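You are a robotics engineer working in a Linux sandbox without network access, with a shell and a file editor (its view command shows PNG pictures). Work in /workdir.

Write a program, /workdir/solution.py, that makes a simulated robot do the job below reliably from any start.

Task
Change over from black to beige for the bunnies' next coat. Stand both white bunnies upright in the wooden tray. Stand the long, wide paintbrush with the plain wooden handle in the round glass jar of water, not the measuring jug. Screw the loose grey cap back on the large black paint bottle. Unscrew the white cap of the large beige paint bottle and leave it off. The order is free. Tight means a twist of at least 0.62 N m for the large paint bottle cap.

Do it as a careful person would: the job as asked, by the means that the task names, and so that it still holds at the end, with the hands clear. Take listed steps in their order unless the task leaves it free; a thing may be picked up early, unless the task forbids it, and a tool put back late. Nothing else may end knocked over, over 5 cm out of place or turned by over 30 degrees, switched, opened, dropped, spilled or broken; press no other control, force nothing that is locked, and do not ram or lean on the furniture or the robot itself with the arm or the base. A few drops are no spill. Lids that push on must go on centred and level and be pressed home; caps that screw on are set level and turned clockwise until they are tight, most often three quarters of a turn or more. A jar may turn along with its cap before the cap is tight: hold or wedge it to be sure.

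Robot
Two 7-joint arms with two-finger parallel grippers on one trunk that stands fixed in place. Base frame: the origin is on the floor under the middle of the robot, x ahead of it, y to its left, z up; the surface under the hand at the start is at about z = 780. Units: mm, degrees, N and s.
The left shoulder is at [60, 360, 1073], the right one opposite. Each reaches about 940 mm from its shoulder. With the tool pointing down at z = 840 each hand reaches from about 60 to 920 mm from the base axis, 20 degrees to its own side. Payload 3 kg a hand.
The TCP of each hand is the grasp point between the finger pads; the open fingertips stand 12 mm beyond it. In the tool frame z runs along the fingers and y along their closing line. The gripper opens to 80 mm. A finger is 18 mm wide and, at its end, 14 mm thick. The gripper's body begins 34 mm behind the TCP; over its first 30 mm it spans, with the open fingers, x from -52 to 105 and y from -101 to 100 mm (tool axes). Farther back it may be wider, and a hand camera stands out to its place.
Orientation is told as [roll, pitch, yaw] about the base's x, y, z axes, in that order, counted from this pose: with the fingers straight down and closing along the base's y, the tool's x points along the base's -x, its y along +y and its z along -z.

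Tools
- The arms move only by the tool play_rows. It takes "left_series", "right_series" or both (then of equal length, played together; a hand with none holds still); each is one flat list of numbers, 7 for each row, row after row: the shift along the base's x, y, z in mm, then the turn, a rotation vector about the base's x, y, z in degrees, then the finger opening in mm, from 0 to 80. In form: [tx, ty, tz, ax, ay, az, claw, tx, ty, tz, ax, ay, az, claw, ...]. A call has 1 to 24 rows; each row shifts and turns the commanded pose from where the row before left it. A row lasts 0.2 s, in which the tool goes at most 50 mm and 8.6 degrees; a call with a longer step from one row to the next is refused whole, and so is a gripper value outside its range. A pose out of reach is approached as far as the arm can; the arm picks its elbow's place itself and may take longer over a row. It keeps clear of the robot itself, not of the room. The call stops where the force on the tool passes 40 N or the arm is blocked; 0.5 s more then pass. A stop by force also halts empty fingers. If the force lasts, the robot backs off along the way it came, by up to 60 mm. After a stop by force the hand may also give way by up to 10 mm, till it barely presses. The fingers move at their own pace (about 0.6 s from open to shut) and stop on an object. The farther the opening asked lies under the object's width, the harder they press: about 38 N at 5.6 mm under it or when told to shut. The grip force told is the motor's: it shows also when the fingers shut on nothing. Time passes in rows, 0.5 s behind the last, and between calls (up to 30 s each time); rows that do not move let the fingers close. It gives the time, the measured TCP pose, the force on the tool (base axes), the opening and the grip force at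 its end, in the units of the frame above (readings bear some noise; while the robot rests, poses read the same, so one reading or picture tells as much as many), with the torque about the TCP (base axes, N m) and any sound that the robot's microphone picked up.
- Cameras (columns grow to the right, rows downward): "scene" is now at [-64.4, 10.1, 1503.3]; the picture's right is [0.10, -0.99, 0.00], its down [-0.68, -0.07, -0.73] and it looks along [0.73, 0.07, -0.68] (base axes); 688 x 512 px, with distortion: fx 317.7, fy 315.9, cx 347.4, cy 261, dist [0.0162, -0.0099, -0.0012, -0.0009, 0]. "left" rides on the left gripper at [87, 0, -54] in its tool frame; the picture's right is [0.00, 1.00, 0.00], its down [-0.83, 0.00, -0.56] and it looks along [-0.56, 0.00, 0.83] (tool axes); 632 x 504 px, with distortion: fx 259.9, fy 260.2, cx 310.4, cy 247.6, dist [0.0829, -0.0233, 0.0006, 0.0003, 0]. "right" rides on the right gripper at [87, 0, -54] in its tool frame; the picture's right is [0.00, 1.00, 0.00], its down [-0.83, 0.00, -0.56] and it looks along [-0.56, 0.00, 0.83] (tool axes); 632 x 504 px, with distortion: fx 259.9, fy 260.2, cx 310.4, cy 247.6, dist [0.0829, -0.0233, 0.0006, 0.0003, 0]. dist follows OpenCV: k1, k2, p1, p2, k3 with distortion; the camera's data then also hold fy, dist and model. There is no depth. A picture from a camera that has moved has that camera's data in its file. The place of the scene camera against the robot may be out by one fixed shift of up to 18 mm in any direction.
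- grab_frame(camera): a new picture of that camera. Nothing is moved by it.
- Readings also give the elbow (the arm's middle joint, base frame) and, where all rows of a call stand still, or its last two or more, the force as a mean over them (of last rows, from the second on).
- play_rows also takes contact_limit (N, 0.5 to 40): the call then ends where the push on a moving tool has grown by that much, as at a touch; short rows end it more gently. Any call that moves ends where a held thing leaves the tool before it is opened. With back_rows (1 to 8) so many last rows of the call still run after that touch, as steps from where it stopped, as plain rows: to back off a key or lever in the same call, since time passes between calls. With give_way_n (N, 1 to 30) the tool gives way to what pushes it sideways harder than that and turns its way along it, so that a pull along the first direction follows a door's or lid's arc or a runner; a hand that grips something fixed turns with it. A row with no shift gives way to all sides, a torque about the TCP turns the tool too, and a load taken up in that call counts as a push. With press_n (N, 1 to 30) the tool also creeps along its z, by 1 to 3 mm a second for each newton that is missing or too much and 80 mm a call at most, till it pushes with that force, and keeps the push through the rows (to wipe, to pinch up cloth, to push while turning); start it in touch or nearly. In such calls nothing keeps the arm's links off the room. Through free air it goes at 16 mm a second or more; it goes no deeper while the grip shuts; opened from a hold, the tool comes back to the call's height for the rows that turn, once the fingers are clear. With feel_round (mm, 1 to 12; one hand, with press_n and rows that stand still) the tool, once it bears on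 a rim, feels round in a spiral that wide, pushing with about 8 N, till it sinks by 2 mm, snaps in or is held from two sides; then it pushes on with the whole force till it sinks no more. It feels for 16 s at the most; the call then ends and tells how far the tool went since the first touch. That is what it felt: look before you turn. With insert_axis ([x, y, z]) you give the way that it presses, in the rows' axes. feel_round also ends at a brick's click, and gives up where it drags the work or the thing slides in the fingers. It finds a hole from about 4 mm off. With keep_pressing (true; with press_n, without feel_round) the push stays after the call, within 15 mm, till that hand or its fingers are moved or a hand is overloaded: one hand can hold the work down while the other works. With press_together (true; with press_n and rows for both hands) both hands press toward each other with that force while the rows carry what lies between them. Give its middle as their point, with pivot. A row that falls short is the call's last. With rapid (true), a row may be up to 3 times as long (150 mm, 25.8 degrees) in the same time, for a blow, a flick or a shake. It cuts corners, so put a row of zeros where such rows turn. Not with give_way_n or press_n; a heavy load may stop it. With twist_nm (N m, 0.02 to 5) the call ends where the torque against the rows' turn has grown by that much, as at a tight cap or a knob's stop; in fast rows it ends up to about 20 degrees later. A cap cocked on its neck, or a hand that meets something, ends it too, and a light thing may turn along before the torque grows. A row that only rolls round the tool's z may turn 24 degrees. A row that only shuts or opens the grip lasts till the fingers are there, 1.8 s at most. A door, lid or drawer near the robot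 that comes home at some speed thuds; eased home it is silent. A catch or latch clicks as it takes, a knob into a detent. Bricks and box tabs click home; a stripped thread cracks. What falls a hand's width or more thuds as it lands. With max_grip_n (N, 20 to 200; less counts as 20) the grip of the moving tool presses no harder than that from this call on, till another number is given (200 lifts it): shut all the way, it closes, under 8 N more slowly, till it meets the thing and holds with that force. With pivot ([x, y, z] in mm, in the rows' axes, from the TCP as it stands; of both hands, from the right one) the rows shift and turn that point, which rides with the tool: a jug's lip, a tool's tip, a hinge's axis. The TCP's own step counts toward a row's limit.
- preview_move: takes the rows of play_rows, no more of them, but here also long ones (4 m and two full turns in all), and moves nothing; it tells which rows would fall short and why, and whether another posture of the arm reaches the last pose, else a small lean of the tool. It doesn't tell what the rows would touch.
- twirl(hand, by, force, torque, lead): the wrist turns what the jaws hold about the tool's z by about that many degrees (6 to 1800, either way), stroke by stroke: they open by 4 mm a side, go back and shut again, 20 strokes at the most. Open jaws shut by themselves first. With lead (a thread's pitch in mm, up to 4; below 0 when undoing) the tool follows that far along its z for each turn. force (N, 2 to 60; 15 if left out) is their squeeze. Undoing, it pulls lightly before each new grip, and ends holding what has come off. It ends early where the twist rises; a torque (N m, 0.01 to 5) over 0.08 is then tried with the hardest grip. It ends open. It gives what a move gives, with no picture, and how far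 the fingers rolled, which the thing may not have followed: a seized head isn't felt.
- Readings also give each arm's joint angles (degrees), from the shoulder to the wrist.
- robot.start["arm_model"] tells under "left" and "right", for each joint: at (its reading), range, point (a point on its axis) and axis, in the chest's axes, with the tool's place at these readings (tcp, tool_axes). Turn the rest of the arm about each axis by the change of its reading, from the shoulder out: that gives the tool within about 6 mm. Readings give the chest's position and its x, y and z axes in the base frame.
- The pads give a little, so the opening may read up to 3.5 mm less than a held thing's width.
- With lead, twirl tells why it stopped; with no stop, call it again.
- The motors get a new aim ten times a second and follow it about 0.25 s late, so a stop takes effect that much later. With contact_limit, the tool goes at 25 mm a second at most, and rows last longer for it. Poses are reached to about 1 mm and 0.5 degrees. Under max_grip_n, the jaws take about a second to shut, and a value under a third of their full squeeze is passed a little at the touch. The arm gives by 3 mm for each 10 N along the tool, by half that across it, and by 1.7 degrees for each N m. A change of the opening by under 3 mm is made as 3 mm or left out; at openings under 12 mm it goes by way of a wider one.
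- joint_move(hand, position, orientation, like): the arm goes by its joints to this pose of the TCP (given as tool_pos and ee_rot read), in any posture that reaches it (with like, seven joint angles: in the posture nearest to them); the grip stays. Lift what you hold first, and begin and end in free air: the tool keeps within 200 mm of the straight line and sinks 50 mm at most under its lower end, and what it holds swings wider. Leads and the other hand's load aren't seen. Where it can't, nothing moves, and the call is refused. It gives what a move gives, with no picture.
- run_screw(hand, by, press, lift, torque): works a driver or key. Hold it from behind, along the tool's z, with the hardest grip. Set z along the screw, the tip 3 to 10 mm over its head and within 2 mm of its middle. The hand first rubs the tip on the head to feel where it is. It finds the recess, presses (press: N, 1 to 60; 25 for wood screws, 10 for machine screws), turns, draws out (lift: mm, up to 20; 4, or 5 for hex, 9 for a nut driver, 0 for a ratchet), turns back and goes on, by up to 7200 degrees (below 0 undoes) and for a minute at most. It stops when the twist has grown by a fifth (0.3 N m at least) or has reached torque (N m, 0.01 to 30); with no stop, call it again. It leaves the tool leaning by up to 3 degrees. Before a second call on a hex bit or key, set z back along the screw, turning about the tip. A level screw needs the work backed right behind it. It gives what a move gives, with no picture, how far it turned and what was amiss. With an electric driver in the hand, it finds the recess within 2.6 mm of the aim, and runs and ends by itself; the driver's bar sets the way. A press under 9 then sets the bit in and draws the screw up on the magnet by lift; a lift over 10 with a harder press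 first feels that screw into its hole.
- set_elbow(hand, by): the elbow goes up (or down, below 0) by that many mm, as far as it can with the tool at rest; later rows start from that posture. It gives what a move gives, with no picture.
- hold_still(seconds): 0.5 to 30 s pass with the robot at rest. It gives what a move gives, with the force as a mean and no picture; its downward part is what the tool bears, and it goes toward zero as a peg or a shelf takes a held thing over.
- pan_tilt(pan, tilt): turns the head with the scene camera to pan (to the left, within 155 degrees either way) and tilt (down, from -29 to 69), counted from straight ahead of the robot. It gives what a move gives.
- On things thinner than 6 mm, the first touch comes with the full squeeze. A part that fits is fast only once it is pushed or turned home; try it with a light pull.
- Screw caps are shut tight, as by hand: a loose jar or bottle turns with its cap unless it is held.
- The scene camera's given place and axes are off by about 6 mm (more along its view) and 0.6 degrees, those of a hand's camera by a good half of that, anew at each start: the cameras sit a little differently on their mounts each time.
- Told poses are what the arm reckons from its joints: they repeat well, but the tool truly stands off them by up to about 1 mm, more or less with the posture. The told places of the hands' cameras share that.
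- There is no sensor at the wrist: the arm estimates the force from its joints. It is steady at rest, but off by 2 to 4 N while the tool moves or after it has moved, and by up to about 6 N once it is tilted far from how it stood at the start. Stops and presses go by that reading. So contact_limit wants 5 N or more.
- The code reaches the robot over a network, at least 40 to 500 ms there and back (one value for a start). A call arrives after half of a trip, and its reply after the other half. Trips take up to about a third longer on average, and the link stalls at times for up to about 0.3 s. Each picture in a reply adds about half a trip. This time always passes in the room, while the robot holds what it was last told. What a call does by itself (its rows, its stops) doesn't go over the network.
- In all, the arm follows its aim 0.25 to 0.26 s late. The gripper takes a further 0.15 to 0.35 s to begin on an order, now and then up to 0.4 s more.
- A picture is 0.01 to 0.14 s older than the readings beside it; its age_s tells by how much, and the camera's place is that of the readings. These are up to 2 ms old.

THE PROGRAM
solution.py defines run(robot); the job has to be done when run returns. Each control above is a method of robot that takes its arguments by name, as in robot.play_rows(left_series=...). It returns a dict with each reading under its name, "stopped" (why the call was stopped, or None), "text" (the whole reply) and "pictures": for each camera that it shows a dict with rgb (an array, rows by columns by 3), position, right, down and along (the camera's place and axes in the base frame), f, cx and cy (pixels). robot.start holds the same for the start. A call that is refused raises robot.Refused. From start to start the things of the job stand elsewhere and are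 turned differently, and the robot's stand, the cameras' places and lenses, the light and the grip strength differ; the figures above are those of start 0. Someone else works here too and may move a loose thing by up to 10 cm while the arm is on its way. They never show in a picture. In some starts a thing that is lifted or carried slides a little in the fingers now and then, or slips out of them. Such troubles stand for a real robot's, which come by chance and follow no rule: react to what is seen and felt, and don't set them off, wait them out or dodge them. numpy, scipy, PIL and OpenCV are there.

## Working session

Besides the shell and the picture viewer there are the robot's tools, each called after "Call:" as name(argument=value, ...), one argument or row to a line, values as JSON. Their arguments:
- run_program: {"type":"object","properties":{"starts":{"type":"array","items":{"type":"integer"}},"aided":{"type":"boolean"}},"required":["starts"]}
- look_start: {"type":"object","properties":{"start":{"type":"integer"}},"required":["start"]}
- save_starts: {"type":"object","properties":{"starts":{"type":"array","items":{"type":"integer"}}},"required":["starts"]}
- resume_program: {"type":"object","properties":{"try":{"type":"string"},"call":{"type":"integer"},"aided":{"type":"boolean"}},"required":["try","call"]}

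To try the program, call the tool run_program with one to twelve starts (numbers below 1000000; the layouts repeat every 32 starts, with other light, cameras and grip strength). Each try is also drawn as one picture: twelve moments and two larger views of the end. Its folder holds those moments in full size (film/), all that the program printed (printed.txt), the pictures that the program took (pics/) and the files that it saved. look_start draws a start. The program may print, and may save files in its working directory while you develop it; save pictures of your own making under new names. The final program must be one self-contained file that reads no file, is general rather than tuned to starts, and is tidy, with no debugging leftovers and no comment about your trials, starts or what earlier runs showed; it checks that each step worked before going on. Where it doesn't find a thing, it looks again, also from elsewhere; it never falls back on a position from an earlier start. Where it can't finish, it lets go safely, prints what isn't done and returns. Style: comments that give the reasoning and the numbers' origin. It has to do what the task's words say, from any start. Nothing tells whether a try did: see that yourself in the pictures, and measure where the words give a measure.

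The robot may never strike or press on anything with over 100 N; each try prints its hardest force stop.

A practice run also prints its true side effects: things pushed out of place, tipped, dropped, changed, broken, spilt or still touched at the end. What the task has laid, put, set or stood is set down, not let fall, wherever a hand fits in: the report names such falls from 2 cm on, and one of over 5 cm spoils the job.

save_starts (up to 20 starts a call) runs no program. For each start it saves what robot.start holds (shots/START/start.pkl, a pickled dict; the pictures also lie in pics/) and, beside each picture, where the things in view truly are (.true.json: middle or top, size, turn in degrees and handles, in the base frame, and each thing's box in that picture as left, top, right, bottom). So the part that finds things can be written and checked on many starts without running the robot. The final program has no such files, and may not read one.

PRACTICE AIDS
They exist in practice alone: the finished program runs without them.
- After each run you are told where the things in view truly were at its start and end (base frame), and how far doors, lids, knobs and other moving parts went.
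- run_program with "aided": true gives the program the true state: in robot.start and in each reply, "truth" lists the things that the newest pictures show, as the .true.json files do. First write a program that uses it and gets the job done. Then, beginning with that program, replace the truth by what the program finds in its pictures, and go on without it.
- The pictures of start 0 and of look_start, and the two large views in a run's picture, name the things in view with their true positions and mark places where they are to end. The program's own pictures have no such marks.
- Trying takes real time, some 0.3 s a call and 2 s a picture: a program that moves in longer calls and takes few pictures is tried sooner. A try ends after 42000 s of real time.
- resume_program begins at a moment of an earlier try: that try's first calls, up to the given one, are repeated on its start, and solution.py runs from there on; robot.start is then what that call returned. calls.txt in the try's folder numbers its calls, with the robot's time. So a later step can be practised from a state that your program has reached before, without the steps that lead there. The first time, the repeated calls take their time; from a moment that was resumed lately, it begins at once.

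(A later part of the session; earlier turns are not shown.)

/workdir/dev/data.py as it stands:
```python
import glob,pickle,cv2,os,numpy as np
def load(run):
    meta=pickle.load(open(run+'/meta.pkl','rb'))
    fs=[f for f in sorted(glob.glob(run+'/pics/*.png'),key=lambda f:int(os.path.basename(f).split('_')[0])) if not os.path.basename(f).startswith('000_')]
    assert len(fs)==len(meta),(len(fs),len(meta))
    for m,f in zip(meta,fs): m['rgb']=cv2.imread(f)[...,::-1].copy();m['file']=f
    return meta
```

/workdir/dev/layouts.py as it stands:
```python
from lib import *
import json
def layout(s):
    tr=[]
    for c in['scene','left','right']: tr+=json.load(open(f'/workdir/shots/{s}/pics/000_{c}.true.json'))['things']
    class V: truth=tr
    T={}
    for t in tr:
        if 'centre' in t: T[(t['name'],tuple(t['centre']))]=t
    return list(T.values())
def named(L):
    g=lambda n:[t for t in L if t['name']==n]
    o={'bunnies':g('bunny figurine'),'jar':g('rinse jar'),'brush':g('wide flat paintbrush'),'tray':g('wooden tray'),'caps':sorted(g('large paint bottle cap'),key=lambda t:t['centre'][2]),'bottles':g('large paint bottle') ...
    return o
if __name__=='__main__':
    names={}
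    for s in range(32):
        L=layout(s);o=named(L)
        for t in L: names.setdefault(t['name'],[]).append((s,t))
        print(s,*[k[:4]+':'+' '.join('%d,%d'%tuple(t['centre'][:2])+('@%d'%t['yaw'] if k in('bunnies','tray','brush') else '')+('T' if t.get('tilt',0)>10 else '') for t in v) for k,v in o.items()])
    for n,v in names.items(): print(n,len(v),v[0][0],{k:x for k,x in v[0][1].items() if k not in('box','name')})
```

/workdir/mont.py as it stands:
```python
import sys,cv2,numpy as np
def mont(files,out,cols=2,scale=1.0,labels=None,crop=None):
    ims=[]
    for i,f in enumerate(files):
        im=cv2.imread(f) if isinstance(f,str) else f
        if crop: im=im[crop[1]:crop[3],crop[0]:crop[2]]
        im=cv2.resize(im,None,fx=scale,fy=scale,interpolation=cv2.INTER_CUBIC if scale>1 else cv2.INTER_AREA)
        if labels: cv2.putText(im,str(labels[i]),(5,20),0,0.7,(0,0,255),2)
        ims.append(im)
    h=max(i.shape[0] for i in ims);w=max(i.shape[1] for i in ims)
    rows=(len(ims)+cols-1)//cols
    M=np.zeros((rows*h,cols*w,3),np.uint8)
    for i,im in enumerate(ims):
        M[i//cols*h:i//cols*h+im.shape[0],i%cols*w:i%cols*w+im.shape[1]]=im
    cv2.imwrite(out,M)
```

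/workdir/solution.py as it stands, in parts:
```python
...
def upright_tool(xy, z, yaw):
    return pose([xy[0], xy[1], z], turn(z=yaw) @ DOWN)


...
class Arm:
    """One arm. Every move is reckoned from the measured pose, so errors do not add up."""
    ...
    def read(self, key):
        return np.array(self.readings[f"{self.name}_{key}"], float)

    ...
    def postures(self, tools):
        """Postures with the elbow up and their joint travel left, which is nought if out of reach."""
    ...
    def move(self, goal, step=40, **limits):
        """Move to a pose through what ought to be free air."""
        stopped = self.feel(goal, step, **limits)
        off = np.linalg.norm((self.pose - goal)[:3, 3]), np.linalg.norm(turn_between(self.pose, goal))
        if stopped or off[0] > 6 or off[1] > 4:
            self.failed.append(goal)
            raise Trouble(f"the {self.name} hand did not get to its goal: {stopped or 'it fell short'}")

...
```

```bash
cd /workdir && cat src/p5.py
```

```text
# -------------------------------------------------------------------- the job

KINDS = {"tray": [TRAY], "jar": [JAR], "brush": [BRUSH], "grey cap": [GREY_CAP],
         "black bottle": [BLACK_OPEN, BLACK_CAPPED], "beige bottle": [BEIGE_CAPPED, BEIGE_OPEN],
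         "first bunny": [BUNNY], "second bunny": [BUNNY]}
BUNNIES = ("first bunny", "second bunny")


class Job:
    def __init__(self, robot):
        self.arms = [Arm(robot, "left"), Arm(robot, "right")]
        self.things = {}        # the latest sighting of each thing that is not in a hand
        self.leads = {}         # other places where the survey thought it saw it
        self.bench, self.surveys = None, 0
        self.holder = None      # the arm that holds a bottle
        self.screwed, self.tight = 0, False     # how far the grey cap has been turned

    # ------------------------------------------------------------- looking

    def floor(self, spots):
        """Height of what a thing would stand on at these spots."""
        heights = np.full(len(spots), TABLE)
        if "tray" in self.things:
            inside = np.abs(apply(np.linalg.inv(self.things["tray"].pose), np.c_[spots, heights]))
            heights += Tray.FLOOR * (inside[:, :2] < [140, 65]).all(1)
        return heights

    def find(self, name, views, around=None):
        """Sightings of a thing in the views, best first."""
        found = []
        for shape in KINDS[name]:
            floor = self.floor if shape in (BUNNY, GREY_CAP, BRUSH) else lambda spots: 0 * spots[:, 0] + TABLE
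            found += search(shape, views, self.bench.spots(shape.pitch, around), floor,
                            8 if around is None else 4)
        twins = [self.things[other] for other in BUNNIES
                 if name in BUNNIES and other != name and other in self.things]
        return sorted((one for one in found if all(one.gap(twin) > 30 for twin in twins)),
                      key=lambda one: -one.score)

    def survey(self):
        """Look over the whole bench, from somewhat different angles each time."""
        views, swing = [], (0, 20, -20)[self.surveys % 3]
        for arm in self.arms:
            arm.move(arm.parking)
        for arm in self.arms:
            own = []
            for x, y, yaw in ((400, 500, 15), (400, 170, 0), (640, 170, 0)):
                arm.move(pose([x, y * arm.side, 1060], turn(z=(yaw + swing) * arm.side) @ turn(y=10) @ DOWN))
                own.append(arm.snap())
            arm.move(arm.parking)
            if not self.surveys:
                arm.mount = calibrate_mount(own)
                for view in own:
                    view.mount = arm.mount
            views += own
        self.bench, self.surveys = Bench(views), self.surveys + 1
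        self.things = {name: thing for name, thing in self.things.items() if name not in KINDS}
        for name in KINDS:
            self.leads[name] = self.find(name, views)
            if self.leads[name] and (self.leads[name][0].sure or name in BUNNIES):
                self.things[name] = self.leads[name][0]
        self.bench.note_clutter(self.things.values())

    def close_views(self, thing, arm):
        """Three pictures of a thing from just above it, from different sides."""
        line = (thing.spot - arm.shoulder) * [1, 1, 0]
        over = arm.shoulder + unit(line) * np.clip(np.linalg.norm(line), 340, 760)     # in easy reach
        height = max(970, (thing.balls[:, 2] + thing.balls[:, 3]).max() + 70)
        views = []
        for yaw in azimuth(line) + np.array([-55, 0, 55]):
            tool = upright_tool(over - 20 * heading(yaw), height, yaw)
            self.travel(arm, self.lowest_clear(arm, tool, tool, height)[0])
            views.append(arm.snap())
        return views

    def inspect(self, name, arm=None):
        """Look at a thing from close by; if it is not there, follow the other leads."""
        leads, tried = ([self.things[name]] if name in self.things else []) + self.leads[name], []
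        while leads and len(tried) < 4:
            lead = leads.pop(0)
            if any(lead.gap(other) < 30 for other in tried):
                continue
            tried.append(lead)
            free = [one for one in self.arms if one is not self.holder]
            looker = arm or min(free, key=lambda one: np.linalg.norm(one.shoulder - lead.spot))
            found = [one for one in self.find(name, self.close_views(lead, looker), lead.spot) if one.sure]
            near = [one for one in found if one.gap(lead) < 40 and one.score > found[0].score - 0.3]
            if near:
                self.things[name] = near[0]
                return near[0]
            leads = found[:1] + leads
        self.things.pop(name, None)
        raise Trouble(f"the {name} was not found")

    def still_there(self, name, arm):
        """Whether a picture from where the hand is now shows the thing where it was."""
        views, before = [arm.snap()], self.things[name]
        now = polish(before, views)
        rivals = [one for one in self.find(name, views, before.spot) if one.score > now.score + 0.15]
        return now.sure and now.gap(before) < 3.5 and not any(one.gap(before) > 4 for one in rivals)

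    # -------------------------------------------------------------- moving

    def room(self, *without):
        """The room that the things, but for the named ones, and the holding arm leave."""
        others = [thing for name, thing in self.things.items() if name not in without]
        others += [self.holder] if self.holder else []
        return Room(np.maximum(height_map(others), self.bench.clutter))

    def lowest_clear(self, arm, start, goal, lowest):
        """Both poses raised to the lowest level at which the way between them is clear.

        A load is carried low, so that it falls little if it slips. An empty hand
        passes above the bottles, wherever someone may have put them.
        """
        room, points = self.room(), arm.points
        bottom = TABLE + (CLUTTER_HEIGHT + 10 if arm.load else 165)
        for level in range(int(lowest), 1120, 12):
            ends = [raised(end, max(0, level - end[2, 3])) for end in (start, goal)]
            path = arm.path(*ends, 15)
            if (path[:, 2, :3] @ points.T + path[:, 2, 3:]).min() > bottom and room.gaps(path, points).min() >= 18:
                break
        return ends

    def travel(self, arm, goal):
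        """Up, across and straight down to a pose, the other arm being out of the way."""
        for other in self.arms:
            if other not in (arm, self.holder) and apart(other.pose, other.parking) > 20:
                self.travel_alone(other, other.parking)
        self.travel_alone(arm, goal)

    def travel_alone(self, arm, goal):
        start, end = self.lowest_clear(arm, arm.pose, goal, 830)
        step = 25 if arm.load else 40
        if start[2, 3] > arm.pose[2, 3] + 1:
            arm.move(start, step)
        arm.move(end, step)
        if end[2, 3] > goal[2, 3] + 1:
            arm.move(goal, step, contact_limit=10)

    def approach(self, name, plan):
        """Go to the pose that plan() gives, and plan anew if the thing has been moved meanwhile."""
        for _ in range(3):
            arm, tool, choice = plan()
            self.travel(arm, tool)
            if self.still_there(name, arm):
                return arm, choice
            self.inspect(name, arm)
        raise Trouble(f"the {name} is not where it seemed to be")

    def fetch(self, name, grasps, places, arms):
        """Pick a thing up so that it can be put at one of the places; returns the arm.

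        Where that is too cramped or too far, it is moved to bare bench instead.
        """
        def plan():
            thing, room = self.things[name], self.room(name)
            merit, arm, grasp = best_grasp(arms, thing, grasps(thing), places(), room)
            direct = merit > -40
            if not direct:
                other = best_grasp(arms, thing, grasps(thing), spare_places(thing, self.bench, room), room)
                direct = merit > other[0] - 15
                merit, arm, grasp = (merit, arm, grasp) if direct else other
            if arm is None:
                raise Trouble(f"there is no room to grasp the {name}")
            arm.grip(grasp.opening)
            return arm, thing.pose @ grasp.pose @ BACK, (grasp, direct)

        for _ in range(4):
            arm, (grasp, direct) = self.approach(name, plan)
            thing = self.things[name]
            arm.move(thing.pose @ grasp.pose, 5, contact_limit=8)
            width = arm.grip(0)
            if abs(width - grasp.width) > 2 + 0.25 * grasp.width:
                raise Trouble(f"the {name} is not in the fingers as it should be")
            arm.load = Load(self.things.pop(name), arm.pose, width, grasp.opening)
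            arm.move(raised(arm.pose, 25), 6)
            if direct:
                return arm
            self.put_aside(arm, name, thing)
            self.inspect(name)
        raise Trouble(f"no good hold on the {name} was found")

    def place_for(self, arm, places, *without):
        """The tool pose that puts the load at the best of the places."""
        merit, tool = best_place(arm, places, arm.load.pose, arm.load.opening, self.room(*without))
        if merit == -np.inf:
            raise Trouble("there is no room to set the load down")
        return tool

    def lower(self, arm, tool, within):
        """Lower the load until it touches, which has to be within so many mm of the pose."""
        touched = arm.feel(raised(tool, -within), 1.6, contact_limit=6)
        if not touched or arm.pose[2, 3] > tool[2, 3] + within:
            raise Trouble("the load did not touch down where it should")

    def let_go(self, arm, name):
        """Open, note where the thing has been left, and draw back along the fingers."""
        load = arm.load
        left = arm.pose @ load.pose
        rest = int(np.argmax([way[2, :3] @ left[2, :3] for way in load.shape.rests]))
        footing = left @ np.linalg.inv(load.shape.rests[rest])
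        spot = [*footing[:2, 3], self.floor(footing[None, :2, 3])[0]]
        self.things[name] = Sighting(load.shape, spot, azimuth(footing[:, 0]), rest)
        arm.grip(load.opening)
        arm.move(arm.pose @ BACK, 12)

    def put_aside(self, arm, name, thing):
        """Set the load down on bare bench near where the thing was."""
        tool = self.place_for(arm, spare_places(thing, self.bench, self.room()))
        self.travel(arm, raised(tool, 20))
        self.lower(arm, tool, 14)
        self.let_go(arm, name)

    def retire(self, arm):
        """Put back what an arm holds, open its fingers and park it."""
        if arm.load:
            self.travel_alone(arm, raised(arm.load.origin, 20))
            arm.feel(raised(arm.load.origin, -10), 1.6, contact_limit=6)
        if arm.pose[2, 3] < 965:
            arm.grip(min(OPEN, arm.read("opening") + 30))
            arm.feel(arm.pose @ BACK, 12)
        self.holder = None if arm is self.holder else self.holder
        self.travel_alone(arm, arm.parking)
        arm.grip(OPEN)

    def clear_hands(self):
        """The holder leaves last: the other hand is above it."""
        for arm in sorted(self.arms, key=lambda one: one is self.holder):
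            self.retire(arm)

    # --------------------------------------------------------------- steps
    # Each looks first, does nothing if it is done already, and returns whether it was.

    def in_tray(self, name):
        bunny = self.things[name]
        inside = np.abs(apply(np.linalg.inv(self.things["tray"].pose), bunny.spot))
        return not bunny.rest and (inside[:2] < [120, 45]).all()

    def stand_bunnies(self):
        for name in ("tray", *BUNNIES):
            self.inspect(name)
        todo = [name for name in BUNNIES if not self.in_tray(name)]
        # The one nearer to the tray goes first and is then out of the other's way.
        for name in sorted(todo, key=lambda one: self.things[one].gap(self.things["tray"])):
            twin = BUNNIES[name == BUNNIES[0]]

            def places():
                return tray_places(self.things["tray"], [self.things[twin]])

            def plan():
                tool = self.place_for(arm, places())
                return arm, raised(tool, 50), tool

            arm = self.fetch(name, bunny_grasps, lambda: [] if self.things[name].rest else places(), self.arms)
            _, tool = self.approach("tray", plan)
            arm.move(raised(tool, 20), 5, contact_limit=8)
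            self.lower(arm, tool, 14)
            self.let_go(arm, name)
            self.retire(arm)
        return not todo

    def take_hold(self, name, cap=None):
        """Hold a bottle from the side; returns the other arm and the holder's azimuth."""
        def plan():
            holder, turner, way = best_hold(self.arms, self.things[name], cap, self.room(name))
            return holder, holding_pose(self.things[name], way) @ BACK, (turner, way)

        holder, (turner, way) = self.approach(name, plan)
        holder.move(holding_pose(self.things[name], way), 5, contact_limit=8)
        if abs(holder.grip(0) - 48) > 5:
            raise Trouble(f"the {name} is not in the fingers as it should be")
        self.holder, views = holder, []
        for end in (-STROKE / 2, STROKE / 2):       # the fingers may have shifted it a little
            self.travel(turner, upright_tool(self.things[name].spot, 1000, way + end))
            views.append(turner.snap())
        self.things[name] = polish(self.things[name], views)
        return turner, way

    def regrip(self, arm, bottle, way, sense):
        """Take a cap on its bottle anew for a stroke in that sense; returns the idle torque.

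        The torque reading includes the joint's friction, so it is taken after a short
        run in the sense of the stroke.
        """
        arm.grip(64)
        arm.move(upright_tool(bottle.spot, CAP_GRIP, way - sense * (STROKE / 2 + 3)))
        arm.twist(3 * sense, 1)
        idle = arm.read("torque")[2]
        if abs(arm.grip(0) - 51) > 4:
            raise Trouble("the cap is not in the fingers as it should be")
        return idle

    def screw_tight(self, arm, bottle, way):
        """Turn the cap home, stroke by stroke, and then on until the twist is well over 0.62 N m."""
        for _ in range(12):
            free = self.regrip(arm, bottle, way, -1)
            turned, stopped = arm.twist(-STROKE, 24, press_n=8, twist_nm=0.7)
            self.screwed -= turned
            twists = [arm.read("torque")[2] - free]
            # The hands give by some 5 degrees for each N m.
            while (stopped or twists[0] > 0.3) and len(twists) < 9 and max(twists) < 0.9:
                arm.twist(-1.5, 1)
                twists.append(arm.read("torque")[2] - free)
            if max(twists) > 0.75:
                return
        raise Trouble("the grey cap did not get tight")

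    def close_black(self):
        bottle = self.inspect("black bottle")
        capped = bottle.shape is BLACK_CAPPED
        if capped and self.tight:
            return True
        turner, way = self.take_hold("black bottle", None if capped else self.inspect("grey cap"))
        bottle = self.things["black bottle"]
        if capped:
            turner.move(upright_tool(bottle.spot, CAP_GRIP, way + STROKE / 2), 5, contact_limit=8)
        else:
            self.screwed, self.tight = 0, False
            # A cap rests on the start of the thread 130 mm up, or 13 mm higher on the lip.
            places = [(pose(bottle.spot + 130 * UP, turn(z=yaw)), 0) for yaw in range(0, 360, 6)]
            self.fetch("grey cap", cap_grasps, lambda: places, [turner])
            tool = self.place_for(turner, places)
            self.travel(turner, raised(tool, 25))
            self.lower(turner, tool, 7)
        self.things["black bottle"] = Sighting(BLACK_CAPPED, bottle.spot)
        self.screw_tight(turner, bottle, way)
        self.tight = True
        self.clear_hands()
        return False

    def open_beige(self):
        if self.inspect("beige bottle").shape is BEIGE_OPEN:
            return True
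        turner, way = self.take_hold("beige bottle")
        bottle = self.things["beige bottle"]
        turner.move(upright_tool(bottle.spot, CAP_GRIP, way - STROKE / 2), 5, contact_limit=8)
        for stroke in range(16):
            self.regrip(turner, bottle, way, 1)
            turner.twist(STROKE, 9 if stroke else 24)
            # The thread is a turn and a quarter long; from then on a light pull tells if it is off.
            on = turner.pose
            if stroke >= 6 and not turner.feel(raised(on, 14), 2, contact_limit=10):
                break
        else:
            raise Trouble("the white cap did not come off")
        cap = Sighting(WHITE_CAP, bottle.spot + (turner.pose[2, 3] - on[2, 3] + 130) * UP)
        turner.load = Load(cap, turner.pose, 51, 72)
        turner.load.origin = raised(on, 2)
        self.things["beige bottle"] = Sighting(BEIGE_OPEN, bottle.spot)
        turner.move(raised(on, 45), 6)
        self.put_aside(turner, "white cap", cap)
        self.clear_hands()
        return False

    def brush_stands(self):
        """Whether the brush is seen to stand in the jar."""
        wet = self.things["wet brush"]
        arm = min(self.arms, key=lambda one: np.linalg.norm(one.shoulder - wet.spot))
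        views = self.close_views(wet, arm)
        jars = [jar for jar in self.find("jar", views, wet.spot) if jar.sure]
        guess = Sighting(WET_BRUSH, jars[0].spot if jars else wet.spot)
        self.things["wet brush"] = polish(best_near(guess, views, 6, 3, Brush.yaws, [0]), views)
        return self.things["wet brush"].sure

    def stand_brush(self):
        if "wet brush" in self.things:
            self.brush_stands()
            return True
        self.inspect("jar")
        self.inspect("brush")
        arm = self.fetch("brush", brush_grasps, lambda: jar_places(self.things["jar"]), self.arms)

        def plan():
            """The hand hides the jar once the brush is steep, so it looks first with the brush level."""
            tool = self.place_for(arm, jar_places(self.things["jar"]))
            level = turn(z=azimuth((tool @ arm.load.pose)[:3, 0])) @ arm.load.pose[:3, :3].T
            return arm, pose(self.things["jar"].spot + 195 * UP, level), tool

        _, tool = self.approach("jar", plan)
        along = (tool @ arm.load.pose)[:3, 0]
        # The tip goes in down the jar's middle and then along the brush to the wall.
        middle = pose(-26 * along / np.linalg.norm(along[:2])) @ tool
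        self.travel(arm, raised(middle, 65))
        arm.move(middle, 5, contact_limit=6)
        arm.feel(tool, 2, contact_limit=6)
        if np.linalg.norm((arm.pose - tool)[:3, 3]) > 20:
            raise Trouble("the brush did not go into the jar")
        arm.grip(arm.load.opening)
        self.things["wet brush"] = Sighting(WET_BRUSH, self.things["jar"].spot, azimuth(along))
        arm.move(arm.pose @ BACK, 12)
        self.retire(arm)
        return False


def run(robot):
    job = Job(robot)
    # Low things first; the brush comes last because it then stands in the arms' way.
    steps = {"standing the bunnies in the tray": job.stand_bunnies,
             "screwing the grey cap onto the black bottle": job.close_black,
             "taking the white cap off the beige bottle": job.open_beige,
             "standing the brush in the jar": job.stand_brush}
    lost = True
    for _ in range(5):      # the job is done when one round finds nothing left to do
        undone = []
        for title, step in steps.items():
            done = False
            for _ in range(3):
                try:
                    if lost:
                        job.clear_hands() if job.bench else None
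                        job.survey()
                    lost, done = False, step()
                    break
                except (Trouble, robot.Refused) as trouble:
                    print(f"While {title}: {trouble}.")
                    lost = True
            undone += [] if done else [title]
        if not undone:
            break
    job.clear_hands()
    print("Not done: " + "; ".join(undone) + "." if undone else "All done.")
```

```bash
cd /workdir && cat dev/tail.py dev/lib.py dev/plan.py
```

```text
# ---- dev logging
import pickle, time, traceback
_L=open('log.txt','w');_meta=[];_T={};_now=[0];_seen=set()
def _log(*a): print('%6.1f'%_now[0],*a,file=_L,flush=True)
def _f(a,n=1): return ' '.join(('%.'+str(n)+'f')%v for v in np.ravel(a))
_NAMES={id(v):k for k,v in list(globals().items()) if isinstance(v,Shape)}
_TN={'BUNNY':'bunny figurine','TRAY':'wooden tray','BRUSH':'wide flat paintbrush','JAR':'rinse jar','GREY_CAP':'large paint bottle cap','WHITE_CAP':'large paint bottle cap','WET_BRUSH':'rinse jar'}
def _s(x):
    n=_NAMES[id(x.shape)];out='%s(%s y%.0f r%d c%.2f e%.2f)'%(n,_f(x.spot,0),x.yaw,x.rest,x.colour,x.edges)
    c=apply(x.pose,[0,0,29.5 if x.shape is BUNNY else 0]);ts=_T.get(_TN.get(n,'large paint bottle'),[])
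    if ts:
        t=min(ts,key=lambda t:np.linalg.norm((c-t['centre'])[:2]));out+=' err %s'%_f((c-t['centre'])[:2])
    return out
def _truth(r):
    new={}
    for t in r.get('truth') or []:
        if 'centre' in t and t['name'] in (*_TN.values(),'large paint bottle'): new.setdefault(t['name'],[]).append(t)
    for n,ts in new.items():
        for t in ts:
            k=(n,*np.round(np.array(t['centre'])/4),round(t['tilt']/6))
            if not any(o['name']==n and np.linalg.norm(np.subtract(o['centre'],t['centre']))<2.5 and abs(o['tilt']-t['tilt'])<4 and abs((o['yaw']-t['yaw']+180)%360-180)<6 for o in _T.get(n,[])):
                _log('      TRUE',n,_f(t['centre'],0),'yaw',t['yaw'],'tilt',t['tilt'])
        _T[n]=ts+[o for o in _T.get(n,[]) if all(np.linalg.norm(np.subtract(o['centre'],t['centre']))>8 for t in ts)][:4]
def _wrap(cls,name,after):
    old=getattr(cls,name) if cls else globals()[name]
    def new(*a,**k):
        r=old(*a,**k);after(r,*a,**k);return r
    setattr(cls,name,new) if cls else globals().__setitem__(name,new)
_play=Arm.play
def _p(self,rows,**k):
    try: return _play(self,rows,**k)
    finally:
        r=self.readings;_now[0]=r['time'];_truth(r);t=r['text']
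        if r['stopped'] or 'leant' in t or 'hardest' in t: _log('   stop',self.name,_f(self.coordinates(self.pose)),'|',' '.join(t.split('head pan')[1].split('\n')[1:])[:260])
Arm.play=_p
def _snap(self):
    r=self.robot.grab_frame(camera=self.name);p=r['pictures'][self.name];_truth(r)
    v=View(p,self.pose,float(self.read('opening')),self.mount,self.load.hulls if self.load else ())
    q={k:x for k,x in p.items() if k!='rgb'};q.update(truth=r.get('truth'),cam=self.name,tag=traceback.extract_stack()[-2].name,tool=v.tool,opening=v.opening,load=v.load,time=_now[0]);_meta.append(q);pickle.dump(_meta,open('meta.pkl','wb'));v.n=len(_meta)-1
    return v
Arm.snap=_snap
_wrap(Job,'find',lambda r,s,n,v,around=None:_log('  find',n,'v%d+%d'%(v[0].n,len(v)),*[_s(x) for x in r[:2]]))
_wrap(Job,'inspect',lambda r,s,n,*a:_log('inspect',n,_s(r)))
_wrap(Job,'still_there',lambda r,s,n,a:_log('still',n,r))
_wrap(Job,'brush_stands',lambda r,s:_log('wet',r,_s(s.things['wet brush'])))
_wrap(Job,'take_hold',lambda r,s,n,*a:_log('held',_s(s.things[n]),r[1],'q',_f(s.holder.read('joint angles'),0),'ik',_f(s.holder.postures(s.holder.pose[None])[0],0)))
_wrap(Job,'lower',lambda r,s,a,t,w:_log('lowered',_f((a.pose-t)[:3,3])))
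_wrap(Job,'travel_alone',lambda r,s,a,g:_log('  at',a.name,_f(a.coordinates(g),0),'q',_f(a.read('joint angles'),0)))
_wrap(Arm,'grip',lambda r,s,o:o==0 and _log('  grip',s.name,r,'F',s.read('grip_force'),'T',s.read('torque')[2]))
_wrap(Arm,'twist',lambda r,s,d,n,**k:_log('  twist',d,'%.1f'%r[0],'T',s.read('torque')[2],'other',s.readings[('left' if s.side<0 else 'right')+'_torque'][2],'F',_f(s.read('ft_force')),'z',s.pose[2,3]))
_wrap(None,'best_grasp',lambda r,*a:_log('grasp %.0f'%r[0],r[1] and (r[1].name,_f(r[2].pose[:3,3],0),'cost %.0f'%r[2].cost)))
_print=print
def _init(self,*a): Exception.__init__(self,*a);_log('TROUBLE',*a)
Trouble.__init__=_init
_run=run
def run(robot):
    _truth(robot.start);t0=time.process_time()
    try: _run(robot)
    finally: print('time %.0f cpu %.0f pictures %d'%(_now[0],time.process_time()-t0,len(_meta)))
import sys,glob,pickle,os,time
sys.path[:0]=['/workdir/dev','/workdir']
from data import load
from mont import mont
for _f in sorted(glob.glob('/workdir/src/p[0-9].py')): exec(compile(open(_f).read(),_f,'exec'))
np.set_printoptions(precision=2,suppress=True,linewidth=170)
def views(run,cal=True):
    m=load(run);V=[]
    for p in m:
        v=View(p,p['tool'],p['opening']);v.tag=p['tag'];v.cam=p['cam'];v.truth=p['truth'];v.p=p;V.append(v)
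    for h in('left','right'):
        f=run+f'/mount_{h}.npy'
        if not os.path.exists(f) or cal=='new': np.save(f,calibrate_mount([v for v in V if v.cam==h][:3]))
        for v in V:
            if v.cam==h and cal: v.mount=np.load(f)
    return V
def truth(V):
    T={}
    for v in V:
        for t in v.truth:
            if 'centre' in t: T[(t['name'],tuple(t['centre']))]=t
    g=lambda n:[t for (k,c),t in T.items() if k==n]
    o={'bunnies':g('bunny figurine'),'jar':g('rinse jar')[0],'brush':g('wide flat paintbrush')[0],'tray':g('wooden tray')[0]}
    caps=sorted(g('large paint bottle cap'),key=lambda t:t['centre'][2]);o['cap']=caps[0]
    b=sorted(g('large paint bottle'),key=lambda t:np.hypot(*np.subtract(t['centre'],caps[-1]['centre'])[:2]));o['beige'],o['black']=b[0],b[-1]
    return o
RUNS=sorted(glob.glob('/workdir/runs/010_*'))
def warp(v,o,a,b,w,h,img=None):
    i,j=np.meshgrid(np.arange(w),np.arange(h));P=np.array(o)+i[...,None]*np.array(a)+j[...,None]*np.array(b)
    uv=v.pixels(P.reshape(-1,3))[0].reshape(h,w,2)
    return cv2.remap(v.rgb if img is None else img,uv,None,cv2.INTER_CUBIC)
class Run:
    """lazy views of a full run"""
    def __init__(s,run):
        s.run=run=run if run.startswith('/') else '/workdir/runs/'+run;s.meta=pickle.load(open(run+'/meta.pkl','rb'))
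        s.files=[f for f in sorted(glob.glob(run+'/pics/*.png'),key=lambda f:int(os.path.basename(f).split('_')[0])) if not os.path.basename(f).startswith('000_')]
        s.mount={}
        for h in('left','right'):
            f=run+f'/mount_{h}.npy'
            if not os.path.exists(f): np.save(f,calibrate_mount([s[i] for i in [i for i,m in enumerate(s.meta) if m['cam']==h][:3]]))
            s.mount[h]=np.load(f)
    def __getitem__(s,i):
        if isinstance(i,slice): return [s[k] for k in range(*i.indices(len(s.meta)))]
        p=dict(s.meta[i]);p['rgb']=cv2.imread(s.files[i])[...,::-1].copy()
        v=View(p,p['tool'],p['opening'],s.mount.get(p['cam'],MOUNT),p['load']);v.truth=p['truth'];v.n=i;v.time=p['time'];return v
    def tagged(s,tag): return [i for i,m in enumerate(s.meta) if m['tag']==tag]
def drawn(v,*things,mask=True):
    im=v.rgb[...,::-1].copy()
    if mask: im[v.clear==0]=im[v.clear==0]*[1,.7,.7]
    for t in things:
        P,_=t.shape.outline(apply(np.linalg.inv(t.pose),v.eye))
        for u in v.pixels(apply(t.pose,P))[0]: cv2.circle(im,(int(round(u[0])),int(round(u[1]))),1,(0,0,255),-1)
    return im
def S(x): return '(%.1f %.1f y%.0f r%d c%.2f e%.2f)'%(*x.spot[:2],x.yaw,x.rest,x.colour,x.edges)
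from lib import *
from layouts import layout,named
class FakeRobot:
    def __init__(s,st): s.start=st
def world(s):
    L=layout(s);o=named(L);st=pickle.load(open(f'/workdir/shots/{s}/start.pkl','rb'))
    arms=[Arm(FakeRobot(st),h) for h in('left','right')]
    at=lambda t:[*t['centre'][:2],780]
    br=o['brush'][0];k=np.array(at(br))-[535,-306,780]
    W={'brush':Sighting(BRUSH,at(br),br['yaw']),'jar':Sighting(JAR,at(o['jar'][0])),'cap':Sighting(GREY_CAP,k+[420,-200,780]),'black':Sighting(BLACK_OPEN,k+[577,-98,780])}
    W['beige']=Sighting(BEIGE_CAPPED,at(max(o['bottles'],key=lambda t:np.linalg.norm(at(t)-W['black'].spot))))
    for i,b in enumerate(o['bunnies']): W['b%d'%i]=Sighting(BUNNY,at(b),b['yaw']+5,1 if b['tilt']>10 else 0)
    if o['tray']: W['tray']=Sighting(TRAY,at(o['tray'][0]),o['tray'][0]['yaw'])
    elif s in TR: W['tray']=Sighting(TRAY,[*TR[s][:2],780],TR[s][2])
    class C: balls=[(*(k+[x,y,780+42-r]),r) for x,y,r in[(625,-320,36),(645,-245,36),(663,-168,36),(600,445,75)]]
    return arms,W,C
TR={}
for r in RUNS:
    t=[t for p in pickle.load(open(r+'/meta.pkl','rb')) for t in p['truth'] if t['name']=='wooden tray' and 'centre' in t][0];TR[int(r.split('start')[1])]=[*t['centre'][:2],t['yaw']]
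class FB(Bench):
    def __init__(s,k):
        top=np.zeros(CELLS,np.uint8);a=cell_of(k+[230,-700,0]);b=cell_of(k+[850,800,0]);top[a[0]:b[0],a[1]:b[1]]=1;s.bare=top;s.inset=cv2.distanceTransform(top,cv2.DIST_L2,5)*CELL
if __name__=='__main__':
  for s in (map(int,sys.argv[1:]) if sys.argv[1:] else range(32)):
    arms,W,C=world(s);t0=time.time();out=[];B=FB(W['black'].spot-[577,-98,0])
    room=lambda *ex:Room(height_map([v for n,v in W.items() if n not in ex]+[C]))
    def desc(arm,tool,op,R): return '%s g%d m%d'%(arm.name[0],R.gaps(tool[None],hand_points(op))[0],arm.postures(tool[None])[1][0])
    tray=W.get('tray') or Sighting(TRAY,W['black'].spot+[-200,450,0],90)
    for n in('b0','b1'):
        R=room(n);P=spare_places(W[n],B,R) if W[n].rest else tray_places(tray,[v for m,v in W.items() if m in('b0','b1') and m!=n])
        m,arm,g=best_grasp(arms,W[n],bunny_grasps(W[n]),P,R)
        if arm is None: out.append(n+' NONE');continue
        _,tool=best_place(arm,P,np.linalg.inv(g.pose),g.opening,R)
        p=tool@np.linalg.inv(g.pose)
        if W[n].rest: print(arm.coordinates(W[n].pose@g.pose),arm.coordinates(tool),lean_of(p[:3,2]),p[:3,3])
        out.append('%s %.0f %s'%(n,m,arm.name[0]))
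        W[n]=Sighting(BUNNY,p[:3,3],azimuth(p[:3,0]))
    for n in('black','beige'):
        R=room(n,*(['cap'] if n=='beige' else []));h,t,way=best_hold(arms,W[n],W['cap'] if n=='black' else None,R);tool=holding_pose(W[n],way)
        out.append('%s %d %s'%(n,way,desc(h,tool,80,R)))
    R=room('brush','cap');P=jar_places(W['jar']);m,arm,g=best_grasp(arms,W['brush'],brush_grasps(0),P,R)
    out.append('br %.0f reach %d'%(m,130-g.pose[0,3]))
    if m<-25: out.append('relay %.0f'%best_grasp(arms,W['brush'],brush_grasps(0),spare_places(W['brush'],B,R),R)[0])
    print(s,'T' if 'tray' in W else '-',' | '.join(out),'%.0fs'%(time.time()-t0))
```

View /workdir/start0/pics/000_scene.png

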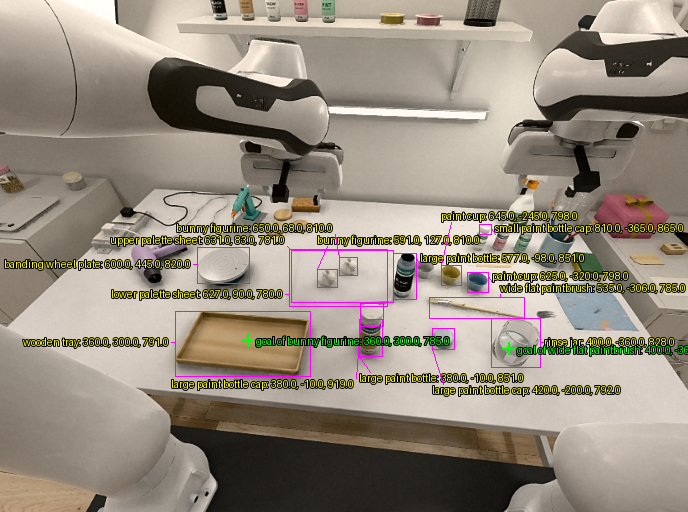

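```bash
cd /workdir && ls runs | tail -20; nproc; free -g | head -2; wc -l runs/011_start*/log.txt; sed -n 1,140p runs/011_start13/log.txt | cut -c1-220
```

```text
003_start0
004_start0
005_start0
006_start0
007_start11
007_start5
008_start12
008_start22
009_start12
010_start0
010_start1
010_start13
010_start2
010_start5
010_start7
011_start1
011_start13
2
               total        used        free      shared  buff/cache   available
Mem:               3           0           3           0           0           3
  2064 runs/011_start1/log.txt
   743 runs/011_start13/log.txt
  2807 total
   0.0       TRUE bunny figurine 701 228 810 yaw 145.0 tilt 0
   0.0       TRUE bunny figurine 599 133 810 yaw -153.0 tilt 0
   0.0       TRUE wide flat paintbrush 585 -256 785 yaw 82.0 tilt 1
   0.0       TRUE rinse jar 351 -361 828 yaw 75.0 tilt 0
   0.0       TRUE large paint bottle 627 -48 851 yaw -113.0 tilt 0
   0.0       TRUE large paint bottle 516 126 851 yaw 108.0 tilt 0
   0.0       TRUE large paint bottle cap 516 126 919 yaw 108.0 tilt 0
   0.0       TRUE large paint bottle cap 470 -150 792 yaw -90.0 tilt 0
   2.6       TRUE wooden tray 383 430 791 yaw -104.0 tilt 0
  28.2   find tray v0+6 TRAY(379 430 780 y76 r0 c0.64 e1.03) err -4.2 -0.5 TRAY(389 470 780 y76 r0 c0.49 e0.61) err 6.0 40.0
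  28.2   find jar v0+6 JAR(351 -362 780 y0 r0 c0.44 e0.93) err -0.2 -0.5 JAR(806 -481 780 y0 r0 c0.11 e0.17) err 454.5 -119.8
  28.2   find brush v0+6 BRUSH(584 -257 780 y81 r0 c1.06 e0.67) err -0.8 -1.0 BRUSH(575 -321 780 y260 r0 c0.95 e0.54) err -9.8 -65.0
  28.2   find grey cap v0+6 GREY_CAP(470 -152 780 y0 r0 c0.88 e0.94) err 0.5 -1.5
  28.2   find black bottle v0+6 BLACK_OPEN(628 -48 780 y0 r0 c0.90 e1.58) err 0.8 -0.5 BLACK_CAPPED(628 -48 780 y0 r0 c0.52 e0.92) err 0.8 -0.2
  28.2   find beige bottle v0+6 BEIGE_CAPPED(516 125 780 y0 r0 c0.59 e0.90) err 0.5 -1.0 BEIGE_CAPPED(853 497 780 y0 r0 c0.55 e0.16) err 337.0 370.8
  28.2   find first bunny v0+6 BUNNY(601 132 780 y214 r0 c0.56 e0.40) err 2.0 -1.0 BUNNY(702 226 780 y151 r0 c0.64 e0.28) err 1.2 -1.5
  28.2   find second bunny v0+6 BUNNY(702 226 780 y151 r0 c0.64 e0.28) err 1.2 -1.5 BUNNY(855 -310 780 y119 r0 c0.47 e0.31) err 256.0 -443.2
  49.0   at left 378 446 970 0 -0 0 -43 q -2 -32 -15 165 -11 46 -49
  51.9   at left 373 428 970 0 -0 0 12 q -10 -33 -2 167 -2 46 1
  54.9   at left 385 414 970 0 -0 0 67 q -19 -31 11 165 8 46 52
  54.9   find tray v6+3 TRAY(378 427 780 y76 r0 c0.65 e0.98) err -5.0 -3.2
  54.9 inspect tray TRAY(378 427 780 y76 r0 c0.65 e0.98) err -5.0 -3.2
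  61.2   at left 597 152 970 0 -0 0 -78 q 5 12 17 119 -5 49 -53
  64.2   at left 583 140 970 0 -0 0 -23 q 11 10 12 122 -3 48 2
  67.2   at left 584 121 970 0 -0 0 32 q 16 12 8 119 -2 50 58
  67.2   find first bunny v9+3 BUNNY(600 133 780 y215 r0 c0.58 e0.51) err 1.5 -0.2 BUNNY(514 119 780 y152 r1 c0.09 e0.22) err -87.9 -17.9
  67.2 inspect first bunny BUNNY(600 133 780 y215 r0 c0.58 e0.51) err 1.5 -0.2
  73.3   at left 694 245 970 0 -0 0 -67 q -2 23 14 103 -7 55 -52
  76.3   at left 683 231 970 0 -0 0 -12 q 6 21 7 106 -3 53 2
  79.3   at left 688 213 970 0 -0 0 43 q 14 22 -0 103 0 54 56
  79.3   find second bunny v12+3 BUNNY(701 228 780 y149 r0 c0.73 e0.54) err 0.2 -0.2
  79.3 inspect second bunny BUNNY(701 228 780 y149 r0 c0.73 e0.54) err 0.2 -0.2
  79.3 grasp -8 ('left', '-12 0 29', 'cost 4')
  90.5   at left 620 150 862 -11 10 0 47 q 13 28 5 111 15 48 54
  90.5   find first bunny v15+1 BUNNY(600 133 780 y214 r0 c0.72 e0.83) err 1.5 -0.2
  90.5 still first bunny True
  96.7       TRUE bunny figurine 599 130 810 yaw -143.0 tilt 2
  96.7   grip left 25.8 F 39.9 T 0.19
  98.8       TRUE bunny figurine 599 130 835 yaw -143.0 tilt 2
 100.6       TRUE bunny figurine 599 130 891 yaw -143.0 tilt 2
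 104.9       TRUE bunny figurine 391 485 891 yaw 152.0 tilt 2
 107.0       TRUE bunny figurine 390 486 866 yaw 152.0 tilt 2
 107.0   at left 404 480 864 5 14 -0 -18 q -8 -1 -9 154 -14 40 -23
 107.0   find tray v16+1 TRAY(362 436 780 y76 r0 c0.59 e0.54) err -21.2 5.5 TRAY(386 402 780 y70 r0 c0.76 e0.32) err 3.0 -28.5
 107.0 still tray True
 110.0       TRUE bunny figurine 390 485 835 yaw 152.0 tilt 2
 114.0       TRUE bunny figurine 391 485 815 yaw 152.0 tilt 2
 114.0    stop left 404.0 479.3 813.8 4.4 14.4 -0.0 -17.9 | stopped in row 16 (left hand): the force on the tool changed by as much as was asked; the commanded pose now lies on the row's line, as far along as the tool go
 114.0 lowered 0.2 -0.2 -0.1
 125.3   at left 400 500 1060 0 -0 0 0 q -11 -32 -11 151 -6 61 -17
 126.7 grasp -10 ('left', '-12 0 29', 'cost 2')
 138.5   at left 724 214 862 8 13 -0 -31 q 9 46 6 80 -9 70 -13
 138.5   find second bunny v17+1 BUNNY(701 228 780 y149 r0 c0.83 e0.87) err 0.0 0.2
 138.5 still second bunny True
 144.4   grip left 25.4 F 40.2 T 0.29
 146.5       TRUE bunny figurine 700 228 835 yaw 145.0 tilt 0
 148.0       TRUE bunny figurine 700 229 879 yaw 145.0 tilt 0
 152.1       TRUE bunny figurine 361 368 879 yaw -156.0 tilt 3
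 153.7       TRUE bunny figurine 361 369 865 yaw -156.0 tilt 3
 153.7   at left 373 375 864 -8 13 0 30 q -2 -8 -3 162 10 40 17
 153.7   find tray v18+1 TRAY(358 333 780 y66 r0 c0.39 e0.23) err -24.5 -97.2 TRAY(364 462 780 y75 r0 c0.47 e0.09) err -18.5 31.5
 153.7 still tray False
 158.8       TRUE bunny figurine 370 453 966 yaw 130.0 tilt 17
 158.8   at left 378 444 970 0 -0 0 -43 q -1 -32 -15 165 -12 46 -49
 161.8       TRUE bunny figurine 361 423 968 yaw -175.0 tilt 18
 161.8   at left 373 426 970 0 -0 0 12 q -9 -33 -3 167 -2 46 1
 165.0       TRUE bunny figurine 379 400 966 yaw -119.0 tilt 17
 165.0   at left 385 411 970 0 -0 0 67 q -18 -31 10 166 8 46 52
 165.0   find tray v19+3 TRAY(379 431 780 y76 r0 c0.58 e0.93) err -4.0 1.2
 165.0 inspect tray TRAY(379 431 780 y76 r0 c0.58 e0.93) err -4.0 1.2
 168.4       TRUE bunny figurine 362 374 879 yaw -157.0 tilt 2
 170.1       TRUE bunny figurine 363 373 865 yaw -157.0 tilt 2
 170.1   at left 374 380 864 -8 13 0 30 q -9 -7 4 162 10 40 16
 170.1   find tray v22+1 TRAY(360 436 780 y76 r0 c0.48 e0.42) err -23.5 5.8 TRAY(366 342 780 y76 r0 c0.38 e0.45) err -17.0 -88.5
 170.1 still tray False
 175.2       TRUE bunny figurine 368 456 968 yaw 131.0 tilt 18
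 175.2   at left 377 448 970 0 -0 0 -42 q -6 -31 -10 165 -7 46 -52
 178.2       TRUE bunny figurine 360 428 967 yaw -174.0 tilt 18
 178.2   at left 372 430 970 0 -0 0 13 q -15 -33 2 167 2 46 -2
 181.4       TRUE bunny figurine 379 403 968 yaw -119.0 tilt 18
 181.4   at left 384 416 970 0 -0 0 68 q -24 -32 16 165 11 46 50
 181.4   find tray v23+3 TRAY(384 430 780 y76 r0 c0.61 e0.90) err 0.8 -0.2 TRAY(370 398 780 y76 r0 c0.46 e0.59) err -12.8 -31.8
 181.4 inspect tray TRAY(384 430 780 y76 r0 c0.61 e0.90) err 0.8 -0.2
 184.7       TRUE bunny figurine 368 373 878 yaw -157.0 tilt 2
 186.3       TRUE bunny figurine 367 372 865 yaw -157.0 tilt 3
 186.3   at left 379 378 864 -8 13 0 30 q -15 -7 10 161 12 40 15
 186.3   find tray v26+1 TRAY(366 460 780 y76 r0 c0.47 e0.12) err -17.5 30.5 TRAY(369 358 780 y26 r0 c0.56 e-0.00) err -14.2 -72.2
 186.3 still tray False
 191.5   at left 378 445 970 0 -0 0 -43 q -12 -31 -3 165 -2 46 -57
 194.4       TRUE bunny figurine 360 424 967 yaw -174.0 tilt 18
 194.4   at left 373 427 970 0 -0 0 12 q -20 -33 10 167 7 46 -5
 197.4       TRUE bunny figurine 379 401 967 yaw -120.0 tilt 17
 197.4   at left 385 413 970 0 -0 0 67 q -30 -33 23 165 17 47 45
 197.4   find tray v27+3 TRAY(379 431 780 y76 r0 c0.56 e0.93) err -4.0 1.2 TRAY(332 341 780 y48 r0 c0.49 e0.13) err -50.8 -89.2
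 197.4 inspect tray TRAY(379 431 780 y76 r0 c0.56 e0.93) err -4.0 1.2
 197.4 TROUBLE the tray is not where it seemed to be
 202.6       TRUE bunny figurine 701 230 879 yaw 142.0 tilt 3
 205.7       TRUE bunny figurine 700 229 830 yaw 142.0 tilt 3
 205.7   at left 712 222 829 8 13 -0 -31 q -10 51 31 82 -30 70 -2
 209.7       TRUE bunny figurine 702 229 810 yaw 142.0 tilt 2
 209.7    stop left 713.2 221.6 809.5 8.0 13.4 -0.0 -31.4 | stopped in row 17 (left hand): the force on the tool changed by as much as was asked; the commanded pose now lies on the row's line, as far along as the tool go
 219.1   at left 400 500 1060 0 -0 0 0 q -40 -33 16 151 10 61 -31
 222.2   at right 400 -500 1060 0 -0 0 0 q -12 -32 -10 151 -6 61 -18
 250.0   find tray v30+6 TRAY(378 427 780 y76 r0 c0.51 e1.02) err -4.5 -3.2 TRAY(353 326 780 y76 r0 c0.40 e0.47) err -30.0 -104.2
 250.0   find jar v30+6 JAR(351 -362 780 y0 r0 c0.52 e0.96) err -0.2 -0.8 JAR(919 450 780 y0 r0 c0.10 e0.26) err 567.8 810.8
 250.0   find brush v30+6 BRUSH(584 -256 780 y81 r0 c1.11 e0.70) err -1.0 -0.5 BRUSH(577 -311 780 y260 r0 c0.96 e0.54) err -8.2 -55.0
 250.0   find grey cap v30+6 GREY_CAP(470 -151 780 y0 r0 c0.87 e0.95) err 0.2 -1.2
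 250.0   find black bottle v30+6 BLACK_OPEN(628 -49 780 y0 r0 c0.92 e1.63) err 0.8 -0.8 BLACK_CAPPED(628 -49 780 y0 r0 c0.55 e0.98) err 0.8 -1.0
 250.0   find beige bottle v30+6 BEIGE_CAPPED(516 125 780 y0 r0 c0.55 e0.98) err 0.0 -1.2 BEIGE_CAPPED(813 -291 780 y0 r0 c0.37 e0.22) err 185.8 -243.2
 250.0   find first bunny v30+6 BUNNY(392 484 785 y156 r0 c0.47 e0.87) err 0.8 -0.5 BUNNY(703 226 780 y149 r0 c0.68 e0.35) err 2.0 -2.0
 250.0   find second bunny v30+6 BUNNY(703 226 780 y149 r0 c0.68 e0.35) err 2.0 -2.0 BUNNY(473 1002 780 y252 r1 c0.59 e0.35) err 85.8 515.8
 270.0   at left 378 443 970 0 -0 0 -43 q -36 -33 24 165 17 47 -70
 273.0   at left 373 426 970 0 -0 0 12 q -44 -39 36 166 29 51 -21
 276.1   at left 385 411 970 0 -0 0 67 q -53 -42 48 163 38 55 29
 276.1   find tray v36+3 TRAY(379 431 780 y76 r0 c0.54 e0.96) err -4.0 1.2 TRAY(385 401 780 y67 r0 c0.58 e0.33) err 2.2 -29.0
 276.1 inspect tray TRAY(379 431 780 y76 r0 c0.54 e0.96) err -4.0 1.2
 281.1   at left 375 495 970 0 -0 0 -35 q -44 -29 23 162 15 47 -69
 284.1   at left 373 477 970 0 -0 0 20 q -52 -35 35 164 25 49 -18
 287.1   at left 387 464 970 0 -0 0 75 q -61 -38 47 161 35 53 32
 287.1   find first bunny v39+3 BUNNY(392 484 785 y158 r0 c0.62 e0.84) err 0.5 0.0 BUNNY(432 580 780 y0 r0 c0.26 e0.12) err 40.8 96.0
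 287.1 inspect first bunny BUNNY(392 484 785 y158 r0 c0.62 e0.84) err 0.5 0.0
 294.4   at left 695 244 970 0 -0 0 -67 q -38 37 58 101 -35 62 -35
 297.4   at left 683 230 970 0 -0 0 -12 q -32 31 50 104 -28 58 17
 300.4   at left 688 212 970 0 -0 0 43 q -22 29 40 102 -21 57 70
 300.4   find second bunny v42+3 BUNNY(702 227 780 y148 r0 c0.75 e0.61) err 1.2 -1.0
 300.4 inspect second bunny BUNNY(702 227 780 y148 r0 c0.75 e0.61) err 1.2 -1.0
 300.4 grasp -10 ('left', '-12 0 29', 'cost 2')
 313.1   at left 724 213 862 8 13 -0 -32 q -15 55 42 77 -38 77 -0
 313.1   find second bunny v45+1 BUNNY(703 228 780 y160 r0 c0.84 e0.62) err 2.0 0.2 BUNNY(749 288 780 y135 r3 c0.07 e0.18) err 50.8 55.5
 313.1 still second bunny True
 319.0   grip left 25.4 F 39.5 T 0.34
 321.1       TRUE bunny figurine 701 228 835 yaw 142.0 tilt 0
 326.7       TRUE bunny figurine 363 373 879 yaw -155.0 tilt 0
 328.4       TRUE bunny figurine 363 373 865 yaw -155.0 tilt 0
 328.4   at left 375 379 864 -7 13 0 30 q -58 -13 57 161 26 42 4
 328.4       TRUE bunny figurine 391 484 815 yaw 153.0 tilt 0
 328.4   find tray v46+1 TRAY(375 338 780 y76 r0 c0.55 e0.21) err -8.0 -91.8 TRAY(345 385 780 y56 r0 c0.45 e0.11) err -38.2 -45.2
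 328.4 still tray False
 333.5       TRUE bunny figurine 368 457 967 yaw 133.0 tilt 15
 333.5   at left 377 448 970 0 -0 0 -42 q -41 -34 29 164 21 48 -73
```

```bash
cd /workdir && cat > dev/e7.py <<'EOF'


def run(robot):
    a=Arm(robot,'left')
    def show(t): print(t,'t',a.readings['time'],'q',a.read('joint angles'),'el',a.read('elbow'),'tcp',a.read('tool_pos'),a.read('ee_rot'))
    a.move(a.parking);show('park')
    def drift(n):
        for _ in range(n):
            for x,y,z,yaw in((378,446,1000,-43),(385,414,1000,67),(620,150,1000,47),(700,230,1000,-67)):
                a.move(upright_tool([x,y],z,yaw))
        show('drifted')
    drift(3)
    r=robot.set_elbow(hand='left',by=200);a.readings=r;show('set_elbow far');print(r['text'][-300:])
    drift(2);a.move(upright_tool([378,446],1000,0));show('near')
    r=robot.set_elbow(hand='left',by=200);a.readings=r;show('set_elbow near');print(r['text'][-300:])
    drift(2);a.move(upright_tool([530,300],1000,0));show('mid')
    r=robot.set_elbow(hand='left',by=200);a.readings=r;show('set_elbow mid');print(r['text'][-300:])
    drift(1);a.move(a.parking);show('park')
    like=a.postures(a.parking[None])[0][0];print(like)
    r=robot.joint_move(hand='left',position=[float(v) for v in a.parking[:3,3]],orientation=[0,0,0],like=[float(v) for v in like]);a.readings=r;show('joint_move');print(r['text'][-300:])
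EOF
cat src/p[0-3].py dev/e7.py > solution.py
```

```text
(no output)
```

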